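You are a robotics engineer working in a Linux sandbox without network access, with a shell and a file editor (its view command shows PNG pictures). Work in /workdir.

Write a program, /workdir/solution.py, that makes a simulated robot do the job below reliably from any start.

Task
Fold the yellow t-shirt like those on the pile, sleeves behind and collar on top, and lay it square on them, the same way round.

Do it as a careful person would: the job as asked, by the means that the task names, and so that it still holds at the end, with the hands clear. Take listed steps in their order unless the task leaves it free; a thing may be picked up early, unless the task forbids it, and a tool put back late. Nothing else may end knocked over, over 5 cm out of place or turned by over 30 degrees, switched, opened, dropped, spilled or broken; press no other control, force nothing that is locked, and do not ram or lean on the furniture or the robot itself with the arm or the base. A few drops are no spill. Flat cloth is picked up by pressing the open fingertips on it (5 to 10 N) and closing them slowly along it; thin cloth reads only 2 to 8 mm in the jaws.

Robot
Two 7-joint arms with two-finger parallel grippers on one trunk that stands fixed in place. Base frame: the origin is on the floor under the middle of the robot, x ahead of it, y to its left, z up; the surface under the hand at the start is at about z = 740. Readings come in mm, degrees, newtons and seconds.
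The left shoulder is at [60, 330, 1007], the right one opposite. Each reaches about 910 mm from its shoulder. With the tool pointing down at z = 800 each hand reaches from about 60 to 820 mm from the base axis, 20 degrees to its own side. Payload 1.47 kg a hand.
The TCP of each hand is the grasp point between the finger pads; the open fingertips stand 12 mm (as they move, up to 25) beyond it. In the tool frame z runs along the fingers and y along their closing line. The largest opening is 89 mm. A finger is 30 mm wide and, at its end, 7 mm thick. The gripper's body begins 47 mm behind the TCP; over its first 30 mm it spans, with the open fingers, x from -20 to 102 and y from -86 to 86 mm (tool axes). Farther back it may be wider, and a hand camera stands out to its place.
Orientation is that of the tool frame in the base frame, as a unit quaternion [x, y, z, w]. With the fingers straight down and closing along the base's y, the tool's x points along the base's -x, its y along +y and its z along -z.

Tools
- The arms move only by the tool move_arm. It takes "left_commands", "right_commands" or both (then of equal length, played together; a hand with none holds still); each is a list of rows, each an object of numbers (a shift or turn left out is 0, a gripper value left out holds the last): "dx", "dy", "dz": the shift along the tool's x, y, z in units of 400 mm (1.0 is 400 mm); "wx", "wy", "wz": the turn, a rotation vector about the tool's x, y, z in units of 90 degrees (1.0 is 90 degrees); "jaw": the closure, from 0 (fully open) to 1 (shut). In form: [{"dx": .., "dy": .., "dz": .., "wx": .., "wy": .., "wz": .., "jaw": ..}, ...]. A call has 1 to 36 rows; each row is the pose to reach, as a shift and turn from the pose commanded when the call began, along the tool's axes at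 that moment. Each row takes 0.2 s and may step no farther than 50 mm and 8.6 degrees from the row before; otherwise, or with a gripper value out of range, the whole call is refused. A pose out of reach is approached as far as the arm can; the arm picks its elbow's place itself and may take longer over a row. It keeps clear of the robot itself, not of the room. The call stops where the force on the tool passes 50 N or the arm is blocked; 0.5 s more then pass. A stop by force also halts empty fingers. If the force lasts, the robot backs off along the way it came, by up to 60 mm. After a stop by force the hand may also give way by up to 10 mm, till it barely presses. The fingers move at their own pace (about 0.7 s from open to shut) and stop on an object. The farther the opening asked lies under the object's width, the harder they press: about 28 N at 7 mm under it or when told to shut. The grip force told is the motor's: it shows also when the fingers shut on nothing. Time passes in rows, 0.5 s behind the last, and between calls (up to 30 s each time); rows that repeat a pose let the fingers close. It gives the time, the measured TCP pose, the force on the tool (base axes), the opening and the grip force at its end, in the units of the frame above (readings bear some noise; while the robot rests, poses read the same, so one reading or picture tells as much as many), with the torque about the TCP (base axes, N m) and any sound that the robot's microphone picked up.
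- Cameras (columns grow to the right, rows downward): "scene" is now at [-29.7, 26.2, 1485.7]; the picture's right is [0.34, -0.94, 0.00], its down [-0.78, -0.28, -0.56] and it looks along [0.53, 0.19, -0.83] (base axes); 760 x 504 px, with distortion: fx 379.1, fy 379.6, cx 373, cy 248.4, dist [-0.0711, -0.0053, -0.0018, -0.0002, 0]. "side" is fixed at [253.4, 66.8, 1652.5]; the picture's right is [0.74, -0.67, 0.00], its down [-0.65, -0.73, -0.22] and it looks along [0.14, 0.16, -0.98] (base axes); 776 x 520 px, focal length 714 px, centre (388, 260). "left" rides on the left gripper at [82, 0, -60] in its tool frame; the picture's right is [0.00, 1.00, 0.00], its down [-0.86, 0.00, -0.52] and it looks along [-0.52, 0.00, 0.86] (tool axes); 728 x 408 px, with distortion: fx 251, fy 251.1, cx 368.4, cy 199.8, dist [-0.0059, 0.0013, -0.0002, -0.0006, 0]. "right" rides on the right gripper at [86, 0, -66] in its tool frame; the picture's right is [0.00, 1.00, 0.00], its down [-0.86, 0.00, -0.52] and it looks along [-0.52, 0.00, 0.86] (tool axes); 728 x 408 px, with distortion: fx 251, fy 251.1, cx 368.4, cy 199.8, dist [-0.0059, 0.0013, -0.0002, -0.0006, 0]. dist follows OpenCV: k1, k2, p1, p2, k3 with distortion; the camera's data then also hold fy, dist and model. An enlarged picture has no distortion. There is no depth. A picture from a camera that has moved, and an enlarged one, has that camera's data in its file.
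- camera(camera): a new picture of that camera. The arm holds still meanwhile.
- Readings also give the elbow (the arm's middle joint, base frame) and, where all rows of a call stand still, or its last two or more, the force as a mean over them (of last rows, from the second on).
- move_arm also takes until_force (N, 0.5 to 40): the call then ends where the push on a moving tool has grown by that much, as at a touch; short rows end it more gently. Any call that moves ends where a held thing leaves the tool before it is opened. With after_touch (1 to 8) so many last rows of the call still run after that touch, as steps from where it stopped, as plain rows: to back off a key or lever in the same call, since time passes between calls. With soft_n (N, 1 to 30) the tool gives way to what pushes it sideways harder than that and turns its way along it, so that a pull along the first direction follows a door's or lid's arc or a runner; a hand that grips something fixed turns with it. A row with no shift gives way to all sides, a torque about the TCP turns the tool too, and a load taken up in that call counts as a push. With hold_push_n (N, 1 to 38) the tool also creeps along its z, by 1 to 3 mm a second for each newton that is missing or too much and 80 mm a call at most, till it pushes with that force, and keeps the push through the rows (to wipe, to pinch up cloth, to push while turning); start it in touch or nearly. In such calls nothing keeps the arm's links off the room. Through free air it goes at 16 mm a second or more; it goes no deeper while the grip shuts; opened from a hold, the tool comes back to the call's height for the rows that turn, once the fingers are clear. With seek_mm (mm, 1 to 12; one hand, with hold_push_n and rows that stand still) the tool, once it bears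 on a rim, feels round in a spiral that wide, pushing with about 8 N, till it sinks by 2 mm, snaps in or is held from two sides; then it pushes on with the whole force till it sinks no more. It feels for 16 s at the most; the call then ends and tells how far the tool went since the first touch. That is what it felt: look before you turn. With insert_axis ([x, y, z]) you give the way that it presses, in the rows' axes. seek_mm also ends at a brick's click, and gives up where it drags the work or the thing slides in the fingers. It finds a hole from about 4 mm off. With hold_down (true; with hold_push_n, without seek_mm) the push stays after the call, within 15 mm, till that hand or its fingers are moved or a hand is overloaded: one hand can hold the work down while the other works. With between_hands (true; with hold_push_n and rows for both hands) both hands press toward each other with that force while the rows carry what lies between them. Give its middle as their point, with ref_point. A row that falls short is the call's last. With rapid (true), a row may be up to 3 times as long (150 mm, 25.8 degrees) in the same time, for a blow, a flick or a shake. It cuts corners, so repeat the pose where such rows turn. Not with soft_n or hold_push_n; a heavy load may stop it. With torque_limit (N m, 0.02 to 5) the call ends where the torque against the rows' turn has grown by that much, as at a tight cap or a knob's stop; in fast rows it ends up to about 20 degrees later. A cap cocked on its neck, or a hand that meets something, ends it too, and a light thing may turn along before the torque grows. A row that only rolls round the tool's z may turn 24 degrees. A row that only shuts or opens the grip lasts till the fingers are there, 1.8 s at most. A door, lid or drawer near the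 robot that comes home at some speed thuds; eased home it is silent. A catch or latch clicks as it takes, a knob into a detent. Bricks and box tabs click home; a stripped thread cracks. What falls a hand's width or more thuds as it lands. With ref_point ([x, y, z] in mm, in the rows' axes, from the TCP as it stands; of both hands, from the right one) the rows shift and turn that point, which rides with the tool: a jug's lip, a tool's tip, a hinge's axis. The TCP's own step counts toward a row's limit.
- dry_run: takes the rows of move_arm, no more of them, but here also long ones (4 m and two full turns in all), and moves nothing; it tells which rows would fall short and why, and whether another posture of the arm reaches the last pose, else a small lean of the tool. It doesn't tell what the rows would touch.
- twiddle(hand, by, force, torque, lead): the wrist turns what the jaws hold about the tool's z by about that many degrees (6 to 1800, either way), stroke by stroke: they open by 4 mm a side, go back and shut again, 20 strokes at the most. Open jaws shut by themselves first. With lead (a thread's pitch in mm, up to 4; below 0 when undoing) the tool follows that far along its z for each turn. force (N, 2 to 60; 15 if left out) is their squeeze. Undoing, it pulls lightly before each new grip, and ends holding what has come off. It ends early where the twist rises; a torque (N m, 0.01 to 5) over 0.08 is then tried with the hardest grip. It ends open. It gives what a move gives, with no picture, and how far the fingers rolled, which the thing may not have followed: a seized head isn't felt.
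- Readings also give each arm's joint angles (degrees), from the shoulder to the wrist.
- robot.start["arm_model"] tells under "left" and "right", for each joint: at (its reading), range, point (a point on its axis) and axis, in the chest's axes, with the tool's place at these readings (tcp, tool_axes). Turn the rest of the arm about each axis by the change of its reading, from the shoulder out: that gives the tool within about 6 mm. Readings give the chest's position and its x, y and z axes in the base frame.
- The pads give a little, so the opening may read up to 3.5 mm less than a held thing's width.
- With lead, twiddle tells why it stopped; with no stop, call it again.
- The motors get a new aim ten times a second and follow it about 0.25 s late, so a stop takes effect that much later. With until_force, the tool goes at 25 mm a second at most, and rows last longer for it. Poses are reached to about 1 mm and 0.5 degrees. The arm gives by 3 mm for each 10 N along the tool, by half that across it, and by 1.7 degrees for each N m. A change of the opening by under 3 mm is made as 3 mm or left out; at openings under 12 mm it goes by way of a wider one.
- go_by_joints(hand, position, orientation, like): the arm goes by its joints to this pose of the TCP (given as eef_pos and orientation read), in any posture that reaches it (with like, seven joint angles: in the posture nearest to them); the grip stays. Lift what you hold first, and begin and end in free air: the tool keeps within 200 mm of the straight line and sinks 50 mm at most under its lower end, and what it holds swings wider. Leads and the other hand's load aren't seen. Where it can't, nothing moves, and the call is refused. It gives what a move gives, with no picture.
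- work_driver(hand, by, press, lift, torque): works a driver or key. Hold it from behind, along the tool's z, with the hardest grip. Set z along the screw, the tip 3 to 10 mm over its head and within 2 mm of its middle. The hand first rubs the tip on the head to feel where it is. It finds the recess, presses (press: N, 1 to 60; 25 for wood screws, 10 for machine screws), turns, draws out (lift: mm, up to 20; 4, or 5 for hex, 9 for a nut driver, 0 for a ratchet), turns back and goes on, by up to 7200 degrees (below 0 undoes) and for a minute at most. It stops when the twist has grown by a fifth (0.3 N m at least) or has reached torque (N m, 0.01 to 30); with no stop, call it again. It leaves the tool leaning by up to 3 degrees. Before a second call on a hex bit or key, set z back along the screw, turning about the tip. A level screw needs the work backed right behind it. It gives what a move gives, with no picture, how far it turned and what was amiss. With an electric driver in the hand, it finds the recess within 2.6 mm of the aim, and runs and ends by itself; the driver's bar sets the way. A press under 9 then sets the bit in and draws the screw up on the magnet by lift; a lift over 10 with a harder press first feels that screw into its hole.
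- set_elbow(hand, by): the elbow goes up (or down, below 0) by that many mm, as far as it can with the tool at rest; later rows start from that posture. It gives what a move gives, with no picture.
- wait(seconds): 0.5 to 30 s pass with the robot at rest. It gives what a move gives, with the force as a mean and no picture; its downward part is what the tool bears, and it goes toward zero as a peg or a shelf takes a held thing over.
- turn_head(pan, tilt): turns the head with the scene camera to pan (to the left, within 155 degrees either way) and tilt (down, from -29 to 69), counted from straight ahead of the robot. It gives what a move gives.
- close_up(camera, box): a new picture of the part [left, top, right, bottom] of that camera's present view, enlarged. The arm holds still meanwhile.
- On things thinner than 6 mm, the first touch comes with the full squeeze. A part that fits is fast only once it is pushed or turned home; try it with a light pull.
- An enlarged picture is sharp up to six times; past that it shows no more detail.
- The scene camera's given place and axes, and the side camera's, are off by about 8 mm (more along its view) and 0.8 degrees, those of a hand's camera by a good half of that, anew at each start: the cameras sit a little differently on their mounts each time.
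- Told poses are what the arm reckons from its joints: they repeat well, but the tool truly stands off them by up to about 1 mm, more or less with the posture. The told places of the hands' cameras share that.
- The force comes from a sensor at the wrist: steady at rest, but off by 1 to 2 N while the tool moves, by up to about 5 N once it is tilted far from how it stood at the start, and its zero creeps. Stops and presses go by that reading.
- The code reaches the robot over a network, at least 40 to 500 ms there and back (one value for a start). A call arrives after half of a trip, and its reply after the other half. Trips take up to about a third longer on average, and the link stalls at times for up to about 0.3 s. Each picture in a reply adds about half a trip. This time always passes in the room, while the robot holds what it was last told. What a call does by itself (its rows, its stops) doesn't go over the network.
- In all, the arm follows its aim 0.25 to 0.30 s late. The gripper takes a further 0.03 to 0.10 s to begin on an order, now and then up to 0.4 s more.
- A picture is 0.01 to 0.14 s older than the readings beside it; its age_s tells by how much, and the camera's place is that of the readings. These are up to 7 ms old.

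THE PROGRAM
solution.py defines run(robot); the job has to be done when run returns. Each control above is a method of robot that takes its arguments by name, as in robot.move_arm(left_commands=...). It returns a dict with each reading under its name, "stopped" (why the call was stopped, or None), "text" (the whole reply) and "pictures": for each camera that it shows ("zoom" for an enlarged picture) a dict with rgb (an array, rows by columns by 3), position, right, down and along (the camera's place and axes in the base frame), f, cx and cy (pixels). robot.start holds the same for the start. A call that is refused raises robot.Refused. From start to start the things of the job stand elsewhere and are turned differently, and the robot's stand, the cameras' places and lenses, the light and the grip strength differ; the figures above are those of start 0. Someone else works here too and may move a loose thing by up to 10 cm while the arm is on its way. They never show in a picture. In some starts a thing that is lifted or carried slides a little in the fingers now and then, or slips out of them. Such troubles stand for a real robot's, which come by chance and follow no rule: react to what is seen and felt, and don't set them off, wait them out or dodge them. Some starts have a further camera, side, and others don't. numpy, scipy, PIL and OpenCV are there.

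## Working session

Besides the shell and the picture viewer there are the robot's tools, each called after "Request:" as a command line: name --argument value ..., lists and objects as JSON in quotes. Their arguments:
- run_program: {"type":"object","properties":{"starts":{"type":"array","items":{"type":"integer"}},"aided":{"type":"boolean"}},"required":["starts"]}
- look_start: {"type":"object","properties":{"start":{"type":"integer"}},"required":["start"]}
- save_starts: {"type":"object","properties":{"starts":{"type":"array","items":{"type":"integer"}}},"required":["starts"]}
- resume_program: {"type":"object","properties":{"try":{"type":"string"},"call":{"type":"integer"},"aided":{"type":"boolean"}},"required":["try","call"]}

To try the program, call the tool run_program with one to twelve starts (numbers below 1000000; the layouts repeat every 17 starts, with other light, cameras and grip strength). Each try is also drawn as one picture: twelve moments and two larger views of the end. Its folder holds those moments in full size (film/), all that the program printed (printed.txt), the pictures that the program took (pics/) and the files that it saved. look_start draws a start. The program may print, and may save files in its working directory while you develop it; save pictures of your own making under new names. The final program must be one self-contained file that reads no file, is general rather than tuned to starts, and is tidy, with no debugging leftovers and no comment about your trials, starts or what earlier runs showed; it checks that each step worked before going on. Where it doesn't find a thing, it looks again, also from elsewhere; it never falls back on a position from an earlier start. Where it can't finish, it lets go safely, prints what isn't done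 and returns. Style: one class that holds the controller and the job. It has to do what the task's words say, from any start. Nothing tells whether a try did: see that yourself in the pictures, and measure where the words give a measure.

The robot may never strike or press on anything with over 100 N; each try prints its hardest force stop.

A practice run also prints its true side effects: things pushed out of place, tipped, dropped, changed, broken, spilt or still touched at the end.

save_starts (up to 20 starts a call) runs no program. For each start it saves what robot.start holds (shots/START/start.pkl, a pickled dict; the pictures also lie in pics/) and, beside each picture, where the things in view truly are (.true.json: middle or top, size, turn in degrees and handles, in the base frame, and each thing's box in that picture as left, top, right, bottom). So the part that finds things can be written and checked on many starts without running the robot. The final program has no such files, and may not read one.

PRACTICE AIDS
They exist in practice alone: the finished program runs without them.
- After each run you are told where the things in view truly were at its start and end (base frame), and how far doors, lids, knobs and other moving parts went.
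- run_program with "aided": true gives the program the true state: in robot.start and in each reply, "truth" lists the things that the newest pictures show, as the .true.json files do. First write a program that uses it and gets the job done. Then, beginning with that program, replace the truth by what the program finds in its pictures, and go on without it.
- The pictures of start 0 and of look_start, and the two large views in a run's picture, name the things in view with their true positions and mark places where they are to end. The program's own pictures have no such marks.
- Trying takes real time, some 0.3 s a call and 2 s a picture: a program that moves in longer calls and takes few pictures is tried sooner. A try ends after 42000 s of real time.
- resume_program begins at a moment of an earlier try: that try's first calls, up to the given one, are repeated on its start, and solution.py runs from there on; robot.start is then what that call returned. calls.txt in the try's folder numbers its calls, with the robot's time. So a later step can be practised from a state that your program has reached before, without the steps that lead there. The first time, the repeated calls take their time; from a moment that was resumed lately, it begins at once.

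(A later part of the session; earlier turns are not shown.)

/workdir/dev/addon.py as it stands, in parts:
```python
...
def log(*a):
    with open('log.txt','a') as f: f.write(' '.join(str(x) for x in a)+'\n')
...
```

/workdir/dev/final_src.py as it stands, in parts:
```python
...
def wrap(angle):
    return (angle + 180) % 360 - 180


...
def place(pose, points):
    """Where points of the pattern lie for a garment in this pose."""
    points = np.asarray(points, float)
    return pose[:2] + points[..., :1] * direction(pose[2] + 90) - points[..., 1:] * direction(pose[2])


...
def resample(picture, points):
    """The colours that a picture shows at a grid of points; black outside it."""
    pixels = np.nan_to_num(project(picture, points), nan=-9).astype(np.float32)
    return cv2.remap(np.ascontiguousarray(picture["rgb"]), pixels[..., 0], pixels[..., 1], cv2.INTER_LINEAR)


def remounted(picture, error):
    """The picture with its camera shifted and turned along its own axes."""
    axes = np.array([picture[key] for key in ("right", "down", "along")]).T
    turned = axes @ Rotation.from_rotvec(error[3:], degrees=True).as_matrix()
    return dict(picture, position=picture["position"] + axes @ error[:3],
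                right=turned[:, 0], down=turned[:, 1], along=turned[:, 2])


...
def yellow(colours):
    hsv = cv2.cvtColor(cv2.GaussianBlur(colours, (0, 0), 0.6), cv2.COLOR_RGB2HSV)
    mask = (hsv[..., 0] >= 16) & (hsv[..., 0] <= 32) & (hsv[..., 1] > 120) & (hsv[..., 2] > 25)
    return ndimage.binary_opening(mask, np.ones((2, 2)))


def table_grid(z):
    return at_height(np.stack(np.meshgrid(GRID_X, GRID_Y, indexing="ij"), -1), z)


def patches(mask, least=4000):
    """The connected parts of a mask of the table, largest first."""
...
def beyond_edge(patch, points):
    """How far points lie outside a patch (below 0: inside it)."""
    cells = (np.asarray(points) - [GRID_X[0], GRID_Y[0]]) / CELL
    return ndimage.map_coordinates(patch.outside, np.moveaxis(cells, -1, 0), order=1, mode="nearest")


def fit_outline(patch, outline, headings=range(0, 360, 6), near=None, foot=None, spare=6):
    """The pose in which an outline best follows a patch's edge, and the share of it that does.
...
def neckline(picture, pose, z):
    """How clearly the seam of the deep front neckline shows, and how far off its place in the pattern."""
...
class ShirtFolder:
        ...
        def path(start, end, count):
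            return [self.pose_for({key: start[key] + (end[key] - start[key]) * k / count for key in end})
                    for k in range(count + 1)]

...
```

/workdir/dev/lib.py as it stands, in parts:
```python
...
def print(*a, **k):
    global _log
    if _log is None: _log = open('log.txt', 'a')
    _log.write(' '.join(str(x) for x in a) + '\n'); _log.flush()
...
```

View /workdir/runs/022_start120/pics/017_scene.png

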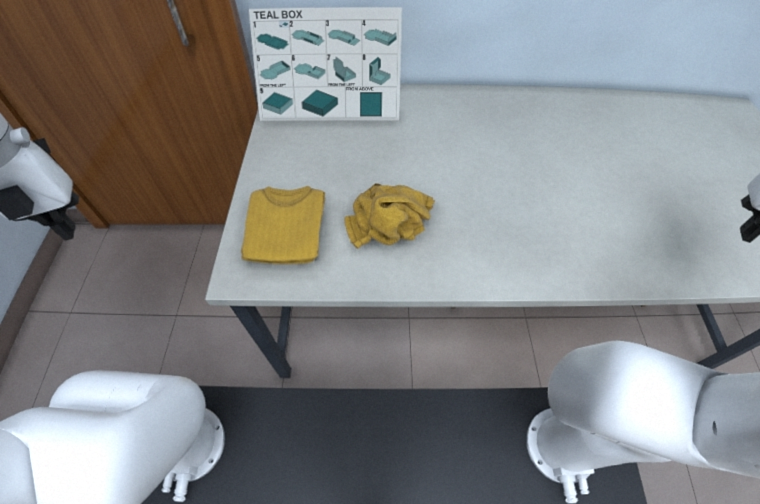

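```bash
cd /workdir; grep -h "ready" runs/02[012]_*/log.txt | cut -c1-140; ls runs/022_start120/pics | head -30; cat runs/022_start120/pics/017_scene.json; ls shots | wc -l; ls shots | tr '\n' ' '
```

```text
#1 get_ready go_by_joints rows 0 wall 5/5 t=3.1
#2 get_ready go_by_joints rows 0 wall 6/12 t=7.3
#14 get_ready move_arm rows 4 wall 6/44 t=17.5
   ready [-0.2  1.9  2.8  0.4  0.2 -0.7] [696.3 271.1   4. ] 390.0 -109.88740117710128
#1 get_ready go_by_joints rows 0 wall 5/5 t=3.1
#2 get_ready go_by_joints rows 0 wall 6/12 t=6.8
#14 get_ready move_arm rows 4 wall 5/46 t=18.0
   ready [  3.5   3.5 -15.    0.5  -0.4   1.2] [500.3 464.2  -1.1] 202.0 0
#1 get_ready go_by_joints rows 0 wall 6/6 t=3.2
#2 get_ready go_by_joints rows 0 wall 8/13 t=7.3
#14 get_ready move_arm rows 4 wall 6/47 t=19.6
   ready [ -1.6  -4.6 -12.9  -0.4  -0.4  -0. ] [646.6 219.2   2. ] 350.0 -155.0222498346839
#1 get_ready go_by_joints rows 0 wall 6/6 t=3.7
#2 get_ready go_by_joints rows 0 wall 8/15 t=8.0
#14 get_ready move_arm rows 4 wall 7/49 t=20.0
   ready [ 1.5  1.8 -5.3  0.6 -0.3  0.3] [547.9 217.7  -0.1] 250.0 -153.2140787747432
#1 get_ready go_by_joints rows 0 wall 6/6 t=3.1
#2 get_ready go_by_joints rows 0 wall 7/13 t=7.1
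#14 get_ready move_arm rows 4 wall 5/38 t=15.3
   ready [ 2.   4.5  4.7 -0.2  0.2 -0.5] [599.4 268.9   0.4] 296.0 -102.34921197670545
#1 get_ready go_by_joints rows 0 wall 6/6 t=3.1
#2 get_ready go_by_joints rows 0 wall 6/12 t=7.2
#14 get_ready move_arm rows 4 wall 6/41 t=15.7
   ready [-3.2  0.1 24.3 -0.2 -0.3  0.7] [550.  218.4   0.7] 252.0 -152.97997734191296
#1 get_ready go_by_joints rows 0 wall 6/6 t=3.3
#2 get_ready go_by_joints rows 0 wall 7/13 t=7.5
#14 get_ready move_arm rows 4 wall 5/49 t=19.4
   ready [  3.4   9.1 -10.9  -0.4  -0.7   0.1] [499.2 217.6  -0. ] 202.0 -153.41245985949547
#1 get_ready go_by_joints rows 0 wall 6/6 t=3.4
#2 get_ready go_by_joints rows 0 wall 8/14 t=7.5
#14 get_ready move_arm rows 4 wall 6/46 t=19.2
   ready [ -7.2   2.6 -17.1   0.    0.5  -0.3] [549.5 367.1  -0.4] 246.0 -3.5882253440755676
#1 get_ready go_by_joints rows 0 wall 5/5 t=3.1
#2 get_ready go_by_joints rows 0 wall 6/11 t=6.9
#14 get_ready move_arm rows 4 wall 5/40 t=15.5
   ready [ 0.8 -8.1 -4.3  0.4 -0.1 -0.4] [698.1 270.7   3.3] 390.0 -107.90247232595488
#1 get_ready go_by_joints rows 0 wall 6/6 t=3.3
#2 get_ready go_by_joints rows 0 wall 6/12 t=7.1
#14 get_ready move_arm rows 4 wall 6/43 t=16.5
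   ready [-3.6  0.7  2.2 -0.   0.5  0.1] [696.6 269.    1.5] 388.0 -103.28146527651296
#1 get_ready go_by_joints rows 0 wall 6/6 t=3.4
#2 get_ready go_by_joints rows 0 wall 8/14 t=7.5
#14 get_ready move_arm rows 4 wall 6/43 t=17.3
   ready [ 2.4 -5.5 -7.2  0.5  0.6  0.6] [598.2 268.9   2.3] 298.0 -106.22245532926758
#1 get_ready go_by_joints rows 0 wall 6/6 t=3.3
#2 get_ready go_by_joints rows 0 wall 8/14 t=7.5
#14 get_ready move_arm rows 4 wall 7/48 t=19.6
   ready [ 1.  10.2 -2.1  0.8 -0.1 -0.1] [499.6 267.4  -0.6] 204.0 -103.20836954356471
#1 get_ready go_by_joints rows 0 wall 9/9 t=3.2
#2 get_ready go_by_joints rows 0 wall 10/19 t=7.0
#14 get_ready move_arm rows 4 wall 9/90 t=23.1
#15 get_ready go_by_joints rows 0 wall 9/99 t=25.2
   ready [-0.6 -2.1  9.   0.1  0.5 -0.4] [499.7 468.9   2.7] 204.0 0
#1 get_ready go_by_joints rows 0 wall 10/10 t=3.3
#2 get_ready go_by_joints rows 0 wall 10/20 t=7.3
#14 get_ready move_arm rows 4 wall 7/63 t=18.5
   ready [ 0.5  2.6 -0.7  0.3 -0.1  0.3] [647.1 220.    2.7] 344.0 -156.7434314976591
#1 get_ready go_by_joints rows 0 wall 9/9 t=3.4
#2 get_ready go_by_joints rows 0 wall 9/18 t=7.5
#14 get_ready move_arm rows 4 wall 7/73 t=21.0
   ready [ 2.9  1.9  3.6 -0.6  0.2 -0.1] [551.5 219.6   0.5] 248.0 -151.708316283182
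#1 get_ready go_by_joints rows 0 wall 9/9 t=3.4
#2 get_ready go_by_joints rows 0 wall 10/19 t=7.6
#14 get_ready move_arm rows 4 wall 9/72 t=20.7
   ready [ 0.9 -3.9  9.9  0.2  0.3  0.5] [600.3 267.1  -0.8] 302.0 -103.40635416344475
#1 get_ready go_by_joints rows 0 wall 9/9 t=3.2
#2 get_ready go_by_joints rows 0 wall 10/19 t=7.2
#14 get_ready move_arm rows 4 wall 7/68 t=15.3
   ready [ 4.6  7.1 -2.7  0.3  0.2  0.6] [595.8 270.9   3.6] 294.0 -108.82254387812881
#1 get_ready go_by_joints rows 0 wall 9/9 t=3.3
#2 get_ready go_by_joints rows 0 wall 11/20 t=7.3
#14 get_ready move_arm rows 4 wall 7/76 t=18.7
   ready [ 6.3  1.8  2.2 -0.7 -0.7 -0.1] [547.8 371.    3.1] 250.0 -6.744801304116891
#1 get_ready go_by_joints rows 0 wall 9/9 t=3.2
#2 get_ready go_by_joints rows 0 wall 11/20 t=7.2
#14 get_ready move_arm rows 4 wall 7/67 t=17.7
   ready [ 5.7  1.4 -8.8 -0.6  0.  -0. ] [548.8 219.7   2.6] 248.0 -156.6373452485364
#1 get_ready go_by_joints rows 0 wall 9/9 t=3.2
#2 get_ready go_by_joints rows 0 wall 9/18 t=7.3
#14 get_ready move_arm rows 4 wall 8/66 t=17.7
   ready [-6.1 -3.2 -2.2  0.2  0.2 -0.3] [695.9 270.2   3.2] 390.0 -108.07252104849101
#1 get_ready go_by_joints rows 0 wall 9/9 t=3.4
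#2 get_ready go_by_joints rows 0 wall 11/19 t=7.4
#14 get_ready move_arm rows 4 wall 8/76 t=19.4
   ready [ 5.2 -2.3  0.2 -0.7 -0.   0.5] [696.9 266.8  -0.8] 388.0 -103.72453984774293
#1 get_ready go_by_joints rows 0 wall 9/9 t=3.2
#2 get_ready go_by_joints rows 0 wall 9/18 t=7.0
#14 get_ready move_arm rows 4 wall 6/63 t=16.5
   ready [ 8.2  6.9  4.7 -0.4  0.7  0.4] [498.4 220.4   3.2] 202.0 -157.88918664565483
#1 get_ready go_by_joints rows 0 wall 10/10 t=3.4
#2 get_ready go_by_joints rows 0 wall 11/21 t=7.4
#14 get_ready move_arm rows 4 wall 8/81 t=19.5
   ready [ 3.9 -1.5  1.3 -0.1  0.7  0.4] [499.3 266.5  -0.3] 202.0 -104.2613310354636
#1 get_ready go_by_joints rows 0 wall 9/9 t=3.3
#2 get_ready go_by_joints rows 0 wall 11/20 t=7.6
#14 get_ready move_arm rows 4 wall 8/81 t=20.4
   ready [-2.9 -3.2 19.1  0.3  0.  -0.4] [696.9 269.7   2.4] 390.0 -105.72387199207677
#1 get_ready go_by_joints rows 0 wall 8/8 t=3.3
#2 get_ready go_by_joints rows 0 wall 9/17 t=7.1
#14 get_ready move_arm rows 4 wall 6/61 t=20.0
   ready [-3.4 -1.7  5.8 -0.6 -0.6  0.8] [498.9 470.7   2.7] 202.0 0
#1 get_ready go_by_joints rows 0 wall 8/8 t=3.2
#2 get_ready go_by_joints rows 0 wall 9/17 t=6.9
#14 get_ready move_arm rows 4 wall 7/51 t=15.3
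   ready [-3.3  5.7  2.8 -0.6 -0.1 -0.1] [421.4 226.6 177.8] 350.0 -148.17170648008005
#1 get_ready go_by_joints rows 0 wall 8/8 t=3.2
#2 get_ready go_by_joints rows 0 wall 10/18 t=7.2
#14 get_ready move_arm rows 4 wall 5/55 t=16.9
   ready [ 1.1  6.7  4.7  0.1 -0.3 -0.2] [548.1 220.1   2.9] 252.0 -157.06655279186026
#1 get_ready go_by_joints rows 0 wall 8/8 t=3.3
#2 get_ready go_by_joints rows 0 wall 10/18 t=7.7
#14 get_ready move_arm rows 4 wall 8/64 t=21.3
   ready [  1.8  -1.2 -11.4  -0.1   0.1  -0.1] [597.4 267.5   0. ] 296.0 -103.47446360200382
#1 get_ready go_by_joints rows 0 wall 8/8 t=3.2
#2 get_ready go_by_joints rows 0 wall 9/17 t=7.1
#14 get_ready move_arm rows 4 wall 7/54 t=16.7
   ready [ 4.2 -4.  14.6 -0.2 -0.   0.5] [548.4 219.8   3. ] 250.0 -157.91234877513017
#1 get_ready go_by_joints rows 0 wall 8/8 t=3.2
#2 get_ready go_by_joints rows 0 wall 9/17 t=7.1
#14 get_ready move_arm rows 4 wall 7/57 t=17.8
   ready [ 4.6  6.7 -7.1  0.1 -0.1 -1. ] [498.4 218.7   1.4] 202.0 -153.39156487790072
#1 get_ready go_by_joints rows 0 wall 8/8 t=3.3
#2 get_ready go_by_joints rows 0 wall 9/17 t=7.3
#14 get_ready move_arm rows 4 wall 7/53 t=16.3
   ready [-1.6  5.  15.3 -0.3 -0.4 -0.8] [547.2 365.9  -0.4] 250.0 -4.863578302711687
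#1 get_ready go_by_joints rows 0 wall 8/8 t=3.5
#2 get_ready go_by_joints rows 0 wall 10/18 t=7.7
#14 get_ready move_arm rows 4 wall 7/55 t=18.1
#15 get_ready go_by_joints rows 0 wall 7/63 t=20.7
   ready [-5.7  8.2 -8.4 -0.4 -0.2 -0.4] [695.5 271.9   2.9] 388.0 -105.24649155807876
#1 get_ready go_by_joints rows 0 wall 8/8 t=3.3
#2 get_ready go_by_joints rows 0 wall 9/16 t=7.2
#14 get_ready move_arm rows 4 wall 5/57 t=18.1
   ready [-11.1   5.9  -3.3  -0.3   0.   -0.2] [696.4 270.1   2. ] 388.0 -104.12970982290116
#1 get_ready go_by_joints rows 0 wall 8/8 t=3.2
#2 get_ready go_by_joints rows 0 wall 10/17 t=7.4
#14 get_ready move_arm rows 4 wall 7/57 t=18.1
   ready [ -0.    4.3 -13.8  -0.3  -0.2   0.9] [598.8 269.3   2.7] 298.0 -107.35920449805738
#1 get_ready go_by_joints rows 0 wall 8/8 t=3.2
#2 get_ready go_by_joints rows 0 wall 10/18 t=7.4
#14 get_ready move_arm rows 4 wall 7/60 t=19.5
   ready [ 0.  -2.5  0.3 -0.5  0.5 -1.1] [500.  266.5  -1.1] 204.0 -103.81183828181128
#1 get_ready go_by_joints rows 0 wall 7/7 t=3.2
#2 get_ready go_by_joints rows 0 wall 9/17 t=7.3
#14 get_ready move_arm rows 4 wall 7/52 t=16.8
   ready [ 1.6  9.9 11.6  0.3  0.1  0.5] [698.1 268.3   0.1] 388.0 -102.77930153950717
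000_left.json
000_left.png
000_right.json
000_right.png
000_scene.json
000_scene.png
000_side.json
000_side.png
005_scene.json
005_scene.png
007_zoom.json
007_zoom.png
008_zoom.json
008_zoom.png
010_zoom.json
010_zoom.png
011_zoom.json
011_zoom.png
013_zoom.json
013_zoom.png
014_zoom.json
014_zoom.png
017_scene.json
017_scene.png
018_zoom.json
018_zoom.png
025_zoom.json
025_zoom.png
034_zoom.json
034_zoom.png
{"position": [-23.8, 0.1, 1487.1], "right": [0.0016, -1.0, 0.0], "down": [-0.8189, -0.0013, -0.5739], "along": [0.5739, 0.0009, -0.8189], "f": 388.1, "cx": 373.0, "cy": 248.4, "fy": 388.6, "dist": [-0.0711, -0.0053, -0.0018, -0.0002, 0], "model": "radial", "age_s": 0.085}17
0 1 10 11 12 13 14 15 16 2 3 4 5 6 7 8 9 
```

```bash
cd /workdir; cat > dev/t_pile.py <<'EOF'
import sys, glob, json, re, pickle, os
import numpy as np, cv2
sys.path.insert(0,'dev')
import importlib
F=importlib.import_module(os.environ.get('SRC','final_src'))
def load(png):
    d=json.load(open(png[:-4]+'.json')); p={k:(np.array(v) if isinstance(v,list) else v) for k,v in d.items()}
    p['rgb']=cv2.imread(png)[...,::-1].copy(); return p
def ready(run):
    for l in open(run+'/log.txt'):
        if l.startswith('   ready'):
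            v=[float(x) for x in re.findall(r'-?\d+\.?\d*(?:e-?\d+)?',l)]
            return np.array(v[:6]),np.array(v[6:9]),v[9]
def scene(run):
    c=sorted(glob.glob(run+'/pics/*_scene.png'))
    c=[x for x in c if int(os.path.basename(x)[:3])>10]
    return c[0]
if __name__=='__main__':
  for run in sorted(sum([glob.glob(a) for a in sys.argv[1:]],[])):
    r=ready(run)
    if r is None: continue
    mount,pile,front=r
    pic=F.remounted(load(scene(run)),mount)
    eye,top=pic['position'],F.TABLE+F.PILE_HEIGHT-6
    foot=lambda pts: eye[:2]+(pts-eye[:2])*(eye[2]-top)/(eye[2]-F.TABLE-10)
    out=[]
    for patch in F.patches(F.yellow(F.resample(pic,F.table_grid(top))),25000):
        o=[]
        for a in (0,90,180,270):
            pose,share=F.fit_outline(patch,F.FOLDED_OUTLINE,range(a-42,a+43,6),None,foot)
            s,sh=F.neckline(pic,pose,top+4)
            o.append(f'{F.wrap(pose[2]):4.0f} {share:.2f} {s:.3f} {sh[0]:3d},{sh[1]:3d}')
        out.append(f'{patch.area:6.0f} '+' | '.join(o))
    print(run[5:].ljust(13),('\n'+' '*14).join(out))
EOF
python3 dev/t_pile.py 'runs/02[012]_*'
```

```text
020_start101   36404    3 0.63 0.057   0,  0 |   93 0.42 0.006 -22, 22 |  177 0.63 0.004  10,-23 |  -90 0.37 0.008 -42, -7
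               27172  -18 0.32 0.030  38,  5 |   68 0.35 0.031 -10,-21 |  157 0.39 0.030 -24,  3 | -111 0.31 0.024 -34,  5
020_start85    38040    1 0.81 0.055  -8,  4 |   92 0.41 0.010 -20,-19 |  179 0.68 0.008 -14,-13 |  -98 0.37 0.008 -22,-15
               27944  -21 0.31 0.025 -38, -4 |   77 0.36 0.019  38,  3 |  161 0.38 0.039  16,-24 |  -22 0.32 0.026 -36, -4
020_start86    36392    3 0.74 0.040   0,  4 |   91 0.41 0.005 -42, -6 | -179 0.64 0.002  10, 17 |  -92 0.45 0.006 -10, -8
               27624  -16 0.26 0.036  22, 16 |   79 0.37 0.040  44, -8 |  158 0.28 0.044 -20,  1 | -101 0.35 0.038 -34, -3
020_start87    36452   -0 0.87 0.046   2,  5 |   91 0.41 0.008 -40, -4 |  179 0.75 0.004  24,-17 |  -92 0.43 0.007 -20, -6
               27528  -17 0.28 0.057  14, 22 |   78 0.36 0.023  -4, -1 |  158 0.28 0.037 -22,  1 |  -98 0.31 0.023 -44, -3
020_start89    37740    0 0.91 0.046   0,  2 |   91 0.40 0.010 -36, -4 |  178 0.78 0.004 -32,-19 | -107 0.37 0.006  34, -5
               28968  -29 0.32 0.049  26, 17 |   69 0.39 0.032 -14,-14 |  152 0.35 0.032  -2,-10 |  -29 0.31 0.050  26, 17
020_start90    36564   -0 0.89 0.059   8,  4 |   92 0.41 0.005 -42, -4 |  179 0.78 0.004   6,-16 |  -92 0.44 0.007  34, 12
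               27792  -32 0.33 0.024  36, 11 |   64 0.35 0.021  -4,-10 |  143 0.29 0.033   6,-11 |  -42 0.31 0.018 -38,-10
020_start92    36912    0 0.93 0.064   8,  3 |   92 0.40 0.007 -40, -5 |  179 0.80 0.003  14,-24 |  -92 0.43 0.006 -36,-23
               27436    9 0.34 0.042   4, -1 |  104 0.38 0.053   6,  4 | -176 0.36 0.022 -32,-15 | -129 0.33 0.051  40,  4
020_start93    37288   -0 0.82 0.048   8,  4 |   92 0.42 0.006  30,-20 |  177 0.73 0.002  36, 10 |  -91 0.40 0.008  22, 12
               28024  -17 0.31 0.036  24, 23 |   80 0.37 0.031  -8,-14 |  164 0.34 0.028 -20, -3 |  -27 0.28 0.018 -16,-16
020_start95    36260    4 0.61 0.042  -8,  4 |   93 0.41 0.006 -44, -6 | -175 0.59 0.002  -2, 17 |  -92 0.44 0.007  30, 23
               26536   10 0.28 0.048  16,  9 |   94 0.36 0.032  34, -4 | -134 0.36 0.026  34, 23 | -136 0.35 0.031  34, 24
020_start96    37416    1 0.81 0.047   2,  2 |   93 0.40 0.005  40, 12 |  178 0.74 0.003 -44, -5 |  -93 0.44 0.007  22,-21
               28216  -22 0.31 0.047  36, 19 |  156 0.33 0.031   0, -5 |  156 0.33 0.028   0, -5 |  -27 0.25 0.044  32, 20
020_start97    36528    3 0.73 0.048   8,  3 |   92 0.42 0.006 -10,-22 | -179 0.64 0.004 -36, -9 |  -91 0.44 0.006 -26, -7
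               27104  -14 0.29 0.019 -42,  9 |   93 0.36 0.024  44, -9 |  174 0.27 0.027 -22,  0 |  -80 0.26 0.016  -8,-17
020_start99    36596    2 0.78 0.064   6,  3 |   92 0.39 0.009 -38, -6 |  178 0.74 0.003  12,  3 |  -92 0.43 0.008  34, 24
               27316  -25 0.33 0.029 -26, -9 |   80 0.36 0.031   4, -1 |  160 0.29 0.021  26,-24 |  -24 0.32 0.031 -28, -9
021_start102   37628    2 0.77 0.049   8,  3 |   92 0.41 0.008  -6,-19 |  180 0.65 0.005 -44, -6 |  -96 0.43 0.009  34, 24
               27452  -19 0.30 0.050 -44, -1 |   79 0.36 0.020  44,-14 |  162 0.37 0.023  14,-22 |  -26 0.28 0.052 -18, -5
021_start103   36828    2 0.75 0.052   8,  3 |   91 0.40 0.005  38, 11 |  178 0.73 0.003  -4, 17 |  -93 0.44 0.007  34, 13
               27928  -19 0.30 0.035  24, 18 |   77 0.36 0.039  44, -4 |  155 0.27 0.052  -8, -2 |  -27 0.27 0.036  28, 23
021_start105   38112    1 0.98 0.050   0,  2 |   74 0.41 0.005 -18, 15 | -180 0.86 0.005   0,-23 | -106 0.40 0.007 -18,  0
               28928  -12 0.35 0.025  24, -8 |   94 0.35 0.035   6,  3 |  168 0.39 0.023  10,-11 |  -79 0.31 0.012  24,-13
021_start106   37088   -0 0.84 0.054  10,  3 |   92 0.39 0.007 -36, -5 |  178 0.75 0.004 -28,-17 |  -92 0.43 0.006  32, 24
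               28464  -28 0.31 0.047  38, 21 |   68 0.39 0.029  44, -7 |  152 0.35 0.027 -28,  3 |  -28 0.30 0.051  38, 22
021_start108   36000    3 0.66 0.054   8,  2 |   92 0.41 0.006 -40, -7 |  180 0.58 0.004 -32,-13 |  -92 0.43 0.008  30, 22
               26560   12 0.29 0.036  18,  2 |   96 0.34 0.033  44, -8 | -178 0.28 0.030  -2, -7 | -138 0.33 0.027  40, 24
021_start110   37056    3 0.75 0.056 -10,  4 |   92 0.41 0.010 -16,  9 | -179 0.64 0.004   4,-18 |  -93 0.43 0.006 -30,  5
               27588  -12 0.30 0.030  20, 17 |   79 0.38 0.023 -28,-18 |  159 0.26 0.030   0, -6 |  -28 0.28 0.023  40, -1
021_start111   36372    2 0.77 0.059   8,  3 |   92 0.40 0.007 -38, -6 |  178 0.74 0.003   8, 20 |  -92 0.44 0.007  40, 11
               27364   -1 0.25 0.043  16, 24 |   93 0.36 0.063  44, -8 |  176 0.34 0.033  -4, -4 |  -82 0.29 0.012  44, 12
021_start112   36424    3 0.65 0.047   8,  2 |   93 0.42 0.007 -42, -6 |  177 0.64 0.002  -2,-20 |  -92 0.43 0.009  44,  9
               27056   11 0.31 0.040  16,  8 |   97 0.36 0.039  44,-10 | -173 0.36 0.035 -18,  2 |  -81 0.33 0.025 -44,-11
021_start113   36996   -1 0.79 0.047   2,  2 |   92 0.42 0.006 -42, -6 |  180 0.63 0.002  38, 14 |  -92 0.44 0.007  38, 11
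               27784  -20 0.30 0.039  28, 16 |   71 0.36 0.029  -4,-18 |  157 0.37 0.027  -6, -6 | -107 0.31 0.037 -28,  5
021_start115   35536    2 0.69 0.050  -6,  3 |   91 0.40 0.006 -10, 24 | -179 0.60 0.005 -40,-13 |  -92 0.45 0.006  40,  9
               26824  -14 0.25 0.041  14, 19 |   76 0.35 0.029  44, -4 |  147 0.29 0.037   2, -6 |  -98 0.32 0.038 -42, -7
021_start116   36736   -0 0.88 0.046   8,  4 |   92 0.39 0.005  10,-22 |  178 0.75 0.003   6, -5 |  -91 0.42 0.007  32, 13
               27480  -24 0.34 0.021  28,  3 |   81 0.34 0.025   8,  0 |  158 0.31 0.028  26,-24 |  -24 0.34 0.021  32,  3
021_start118   36792    3 0.69 0.049  -2,  2 |   93 0.41 0.007 -42, -6 |  177 0.67 0.002  -2,-22 |  -93 0.44 0.006  28, 24
               27644  -24 0.27 0.024  26, 16 |   69 0.37 0.026  44, -9 |  154 0.33 0.035 -16, -1 | -115 0.31 0.036 -24, 24
022_start119   37704    2 0.77 0.050   6,  4 |   93 0.41 0.006 -10,-21 | -180 0.67 0.003 -44,-13 |  -94 0.42 0.006 -42, 14
               27588  -18 0.31 0.037 -38,  0 |   77 0.35 0.012  44,-17 |  162 0.38 0.026  12,-23 |  -20 0.30 0.036 -36,  0
022_start120   35404    3 0.53 0.041  10,  0 |   93 0.43 0.005 -10, 24 | -175 0.55 0.002 -28,-22 |  -91 0.43 0.006 -44,-24
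               26452  -13 0.30 0.026  18,  3 |   75 0.32 0.024 -16,-12 |  157 0.26 0.026 -22,  2 | -105 0.32 0.049 -28,-12
022_start121   36268    3 0.76 0.054  -2,  4 |   92 0.41 0.008 -20,  9 |  178 0.71 0.003 -30, -8 |  -92 0.44 0.005  38, 13
               27452  -17 0.26 0.060  18, 23 |   77 0.35 0.027   0, -7 |  154 0.27 0.027 -14, -6 |  -27 0.30 0.020  24, 24
022_start123   37460   -0 0.88 0.042   0,  6 |   93 0.38 0.007  22,-21 |  178 0.78 0.005  22,  6 |  -92 0.43 0.008 -26, -8
               28820  -28 0.31 0.045  38, 21 |   68 0.38 0.032  -2,-12 |  151 0.34 0.030 -20,  0 |  -34 0.30 0.038  28, 23
022_start124   35744    3 0.69 0.055   8,  3 |   91 0.42 0.008   0,-21 |  178 0.67 0.004   0,-23 |  -90 0.39 0.009  18, 23
               26872  -38 0.27 0.019 -42, -9 |   64 0.32 0.022  -8,-13 |  140 0.27 0.035  -6, -7 |  -44 0.30 0.026 -30,-12
022_start126   36212   -1 0.86 0.051   2,  5 |   91 0.41 0.007  -4,-22 |  178 0.75 0.004  10, 15 |  -92 0.44 0.006 -20,  9
               26932    9 0.28 0.042   4, -1 |  105 0.36 0.048   8,  3 | -177 0.32 0.020 -30,-16 | -161 0.34 0.024  14, 22
022_start127   37760   -1 0.86 0.050  -6,  5 |   92 0.40 0.006 -38, -3 |  178 0.75 0.004 -38,-10 |  -93 0.42 0.007  26, 22
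               28536  -16 0.34 0.034  24, 22 |   81 0.39 0.029  -6,-11 |  163 0.37 0.030   0, -6 |  -16 0.34 0.034  24, 22
022_start129   37028   -0 0.79 0.043   2,  4 |   91 0.42 0.006 -44, -5 | -178 0.61 0.003 -38,  0 |  -92 0.43 0.007 -10, -8
               27544    6 0.30 0.048  18,  9 |   95 0.34 0.040  44, -8 |  177 0.24 0.026   4, -4 |  -79 0.31 0.026 -44, -7
022_start130   37276    3 0.74 0.037   8,  3 |   92 0.41 0.006  -2,-19 |  178 0.71 0.002 -38,-16 |  -92 0.44 0.007  40, 11
               28056  -22 0.28 0.026  34, 18 |   71 0.37 0.023  -4,-17 |  156 0.34 0.033  -2,-11 | -108 0.33 0.032 -32, -1
022_start131   36604    3 0.75 0.055  -2,  4 |   91 0.42 0.005 -20,-21 | -177 0.66 0.002 -38,-10 |  -91 0.42 0.006  42,  8
               27272  -10 0.30 0.028  36, -3 |   92 0.37 0.027   4, -4 |  175 0.31 0.020 -32,-15 |  -82 0.30 0.016  -4,-20
022_start133   36684    1 0.85 0.054   2,  2 |   93 0.39 0.008 -42, -5 |  178 0.75 0.003  20, 16 |  -92 0.43 0.007  36, 23
               27388  -25 0.34 0.023 -24, -8 |   80 0.36 0.023   6, -2 |  159 0.30 0.027 -10, -9 |  -25 0.34 0.024 -36, -8
022_start135   38940    0 0.91 0.042   8,  4 |   92 0.39 0.005  34,-18 |  179 0.82 0.002 -42, -9 | -106 0.41 0.006 -12, -2
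               29492  -28 0.36 0.040  38, 24 |  145 0.32 0.034   8, -8 |  151 0.36 0.033  -8, -4 |  -31 0.36 0.027  26, 24
```

```bash
cd /workdir; cat > dev/t_pile2.py <<'EOF'
import sys, glob, json, re, pickle, os
import numpy as np, cv2
sys.path.insert(0,'dev')
from t_pile import *
for run in sorted(sum([glob.glob(a) for a in sys.argv[1:]],[])):
    r=ready(run)
    if r is None: continue
    mount,pile,front=r
    if abs(pile[2])>90: pile=np.array([647,219,0.])
    f=sorted(glob.glob(run+'/v*_pile.pkl'))
    if not f: continue
    pic,truth,st=pickle.load(open(f[0],'rb'))
    eye,top=pic['position'],F.TABLE+F.PILE_HEIGHT-6
    foot=lambda pts: eye[:2]+(pts-eye[:2])*(eye[2]-top)/(eye[2]-F.TABLE-10)
    n=int(run.split('start')[1])%17
    T=json.load(open(glob.glob(f'shots/{n}/pics/*scene*.true.json')[0]))
    t=[x for x in (T if isinstance(T,list) else T['things']) if 'pile' in x['name']][0]
    patch=[p for p in F.patches(F.yellow(F.resample(pic,F.table_grid(top))),25000) if F.beyond_edge(p,F.place(pile,[(0,109)]))[0]<60][0]
    pose,share=F.fit_outline(patch,F.FOLDED_OUTLINE,pile[2]+np.arange(-30,31,6),pile,foot)
    c=F.place(pose,(0,109)); c0=F.place(pile,(0,109))
    m=np.array(t.get('middle',t.get('top')))[:2]
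    print(run[5:].ljust(13),n,'first',(c0-m).round(1),round(pile[2],1),' zoom',(c-m).round(1),round(pose[2],1),round(share,2),round(patch.area),'true turn',t.get('turn'))
print(t)
EOF
python3 dev/t_pile2.py 'runs/02[12]_*'
```

```text
Traceback (most recent call last):
  File "/workdir/dev/t_pile2.py", line 17, in <module>
    t=[x for x in (T if isinstance(T,list) else T['things']) if 'pile' in x['name']][0]
      ~~~~~~~~~~~~~~~~~~~~~~~~~~~~~~~~~~~~~~~~~~~~~~~~~~~~~~~~~~~~~~~~~~~~~~~~~~~~~~^^^
IndexError: list index out of range
```

```bash
cd /workdir; cat shots/1/pics/*scene*.true.json; echo; cat shots/10/pics/*scene*.true.json
```

```text
{"time_s": 0.0, "things": [{"name": "yellow t-shirt", "centre": [574.0, -35.0, 770.0], "corners": [[504.0, -92.0, 748.0], [627.0, -151.0, 742.0], [676.0, -3.0, 741.0], [494.0, 57.0, 746.0]], "top_z": 844.0, "own_corners": [[542.0, -43.0, 751.0], [566.0, -52.0, 741.0], [617.0, -130.0, 741.0], [569.0, 67.0, 742.0]], "lies_open": 0.22, "neck": [623.0, -26.0, 742.0], "box": [305, 223, 393, 293]}, {"name": "folded yellow t-shirt", "centre": [542.0, 216.0, 771.0], "size": [189.0, 229.0, 21.0], "yaw": -89.0, "tilt": 0, "foot_top_z": [761.0, 782.0], "box": [203, 235, 284, 318]}, {"name": "folded yellow t-shirt", "centre": [552.0, 220.0, 750.0], "size": [189.0, 229.0, 21.0], "yaw": -91.0, "tilt": 0, "foot_top_z": [738.0, 762.0], "box": [203, 244, 284, 320]}]}
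{"time_s": 0.0, "things": [{"name": "yellow t-shirt", "centre": [599.0, -4.0, 770.0], "corners": [[554.0, -82.0, 748.0], [689.0, -92.0, 742.0], [681.0, 63.0, 741.0], [490.0, 54.0, 746.0]], "top_z": 844.0, "own_corners": [[571.0, -22.0, 751.0], [597.0, -22.0, 741.0], [673.0, -76.0, 741.0], [556.0, 90.0, 742.0]], "lies_open": 0.22, "neck": [640.0, 22.0, 742.0], "box": [344, 213, 420, 281]}, {"name": "folded yellow t-shirt", "centre": [592.0, 266.0, 771.0], "size": [189.0, 229.0, 21.0], "yaw": -89.0, "tilt": 0, "foot_top_z": [761.0, 782.0], "box": [237, 205, 318, 273]}, {"name": "folded yellow t-shirt", "centre": [602.0, 270.0, 750.0], "size": [189.0, 229.0, 21.0], "yaw": -91.0, "tilt": 0, "foot_top_z": [738.0, 762.0], "box": [236, 217, 318, 276]}]}
```

```bash
cd /workdir; sed -i "s/if 'pile' in x\['name'\]/if 'folded' in x['name']/; s/t.get('middle',t.get('top'))/t['centre']/; s/t.get('turn')/t['yaw']+90/" dev/t_pile2.py; python3 dev/t_pile2.py 'runs/02[12]_*'
```

```text
021_start102  0 first [-1.2 -1.2] 2.7  zoom [-1.1  0.3] -0.6 0.83 38124 true turn 1.0
021_start103  1 first [-3.8 -1.1] 2.7  zoom [-4.4 -0.7] 1.8 0.86 37420 true turn 1.0
021_start105  3 first [0.5 3.6] 0.5  zoom [-0.6  2.7] 0.1 0.95 37744 true turn 1.0
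021_start106  4 first [-0.7  2.6] -0.8  zoom [-1.8  1.7] -0.5 0.87 37580 true turn 1.0
021_start108  6 first [-5.  -1.9] 3.6  zoom [-5. -2.] 2.7 0.75 36876 true turn 1.0
021_start110  8 first [-3.   0.1] 3.1  zoom [-3.3  1.2] 0.8 0.8 37772 true turn 1.0
021_start111  9 first [-2.1 -0.2] 2.6  zoom [-1.8  1.4] 0.1 0.89 36936 true turn 1.0
021_start112  10 first [-4.9 -1.9] 3.2  zoom [-4.6  0.3] 0.1 0.84 37616 true turn 1.0
021_start113  11 first [-4.1  3.3] -0.8  zoom [-4.   2.3] 0.2 0.86 38056 true turn 1.0
021_start115  13 first [-2.4 -0.7] 3.2  zoom [-2.1  2.7] -0.0 0.87 36340 true turn 1.0
021_start116  14 first [-1.7  2.1] -0.3  zoom [-3.   0.4] 1.1 0.9 37216 true turn 1.0
021_start118  16 first [-4.   0.1] 2.4  zoom [-3.7  2.9] -0.8 0.86 37796 true turn 1.0
022_start119  0 first [-2.   0.6] 2.7  zoom [-1.5  2.2] -0.5 0.81 38108 true turn 1.0
022_start120  1 first [-4.  3.] 0.0  zoom [-3.7  0.9] -0.2 0.85 36932 true turn 1.0
022_start121  2 first [-2.8 -0.4] 2.9  zoom [-2.8  1.6] 0.5 0.9 36848 true turn 1.0
022_start123  4 first [-3.6  1.5] 0.0  zoom [-4.7  0.7] 0.1 0.91 37840 true turn 1.0
022_start124  5 first [-2.5 -0.9] 3.0  zoom [-2.6  0.5] 1.0 0.88 36568 true turn 1.0
022_start126  7 first [-2.6  1. ] 1.4  zoom [-2.8  3.4] 1.0 0.9 36892 true turn 1.0
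022_start127  8 first [-3.8  1.7] -0.4  zoom [-5.  -0.2] 0.1 0.84 37980 true turn 1.0
022_start129  10 first [-5.4  0.4] 2.9  zoom [-5.8  2.1] 0.1 0.86 38076 true turn 1.0
022_start130  11 first [-4.5  1.3] 2.0  zoom [-5.   2.6] 0.5 0.87 38064 true turn 1.0
022_start131  12 first [-2.1 -1.8] 2.7  zoom [-3. -1.] 1.1 0.85 37396 true turn 1.0
022_start133  14 first [-1.   3.6] -1.1  zoom [-2.   1.8] -0.2 0.91 37068 true turn 1.0
022_start135  16 first [-2.9  3.1] 0.1  zoom [-4.   2.3] 0.3 0.94 38944 true turn 1.0
{'name': 'folded yellow t-shirt', 'centre': [592.0, 265.0, 771.0], 'size': [189.0, 229.0, 21.0], 'yaw': -89.0, 'tilt': 0, 'foot_top_z': [761.0, 782.0], 'box': [172, 231, 265, 316]}
```

```bash
cd /workdir; cat runs/022_start130/printed.txt; python3 dev/views.py 6 300 'runs/022_start130/v1[7-9]*.pkl' 'runs/022_start130/v2*.pkl' 'runs/022_start130/v3[0-9]*.pkl' 'runs/022_start130/v4*.pkl' 'runs/022_start130/v5*.pkl' | tail -3; cat dev/views.py
```

```text
At 150 s the work broke off: the shirt sticks out at the pile's left side.
At 351 s the work broke off: the hem would not come to lie straight.
At 416 s the work broke off: an arm was blocked.
At 438 s the work broke off: the shirt did not come along.
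At 622 s the work broke off: the hem would not come to lie straight.
At 762 s the work broke off: the shirt slipped out of the fingers.
Not done: the shirt is not folded and laid on the pile.
import sys,glob,pickle,os; sys.path.insert(0,'/workdir/dev')
from vis import *; from mont import mont
def show(f):
    p,t,st=pickle.load(open(f,'rb')); im=p['rgb'][:,:,::-1].copy()
    sh=[x for x in (t or []) if x['name']=='yellow t-shirt']
    if sh:
        for P,c,l in zip(sh[0]['own_corners']+[sh[0]['neck']],[(255,0,0),(255,0,0),(0,0,255),(0,0,255),(0,200,0)],'01SSn'):
            u=project(p,P)
            if np.isfinite(u).all(): cv2.circle(im,(int(u[0]),int(u[1])),5,c,-1)
    return im
if __name__=='__main__':
    fs=[f for pat in sys.argv[3:] for f in sorted(glob.glob(pat),key=lambda f:(int(f.split('start')[1].split('/')[0]),f))]
    mont([show(f) for f in fs],'/workdir/dev/view/m.png',int(sys.argv[1]),int(sys.argv[2]),[f.split('/')[1][9:]+' '+os.path.basename(f)[:-4] for f in fs])
```

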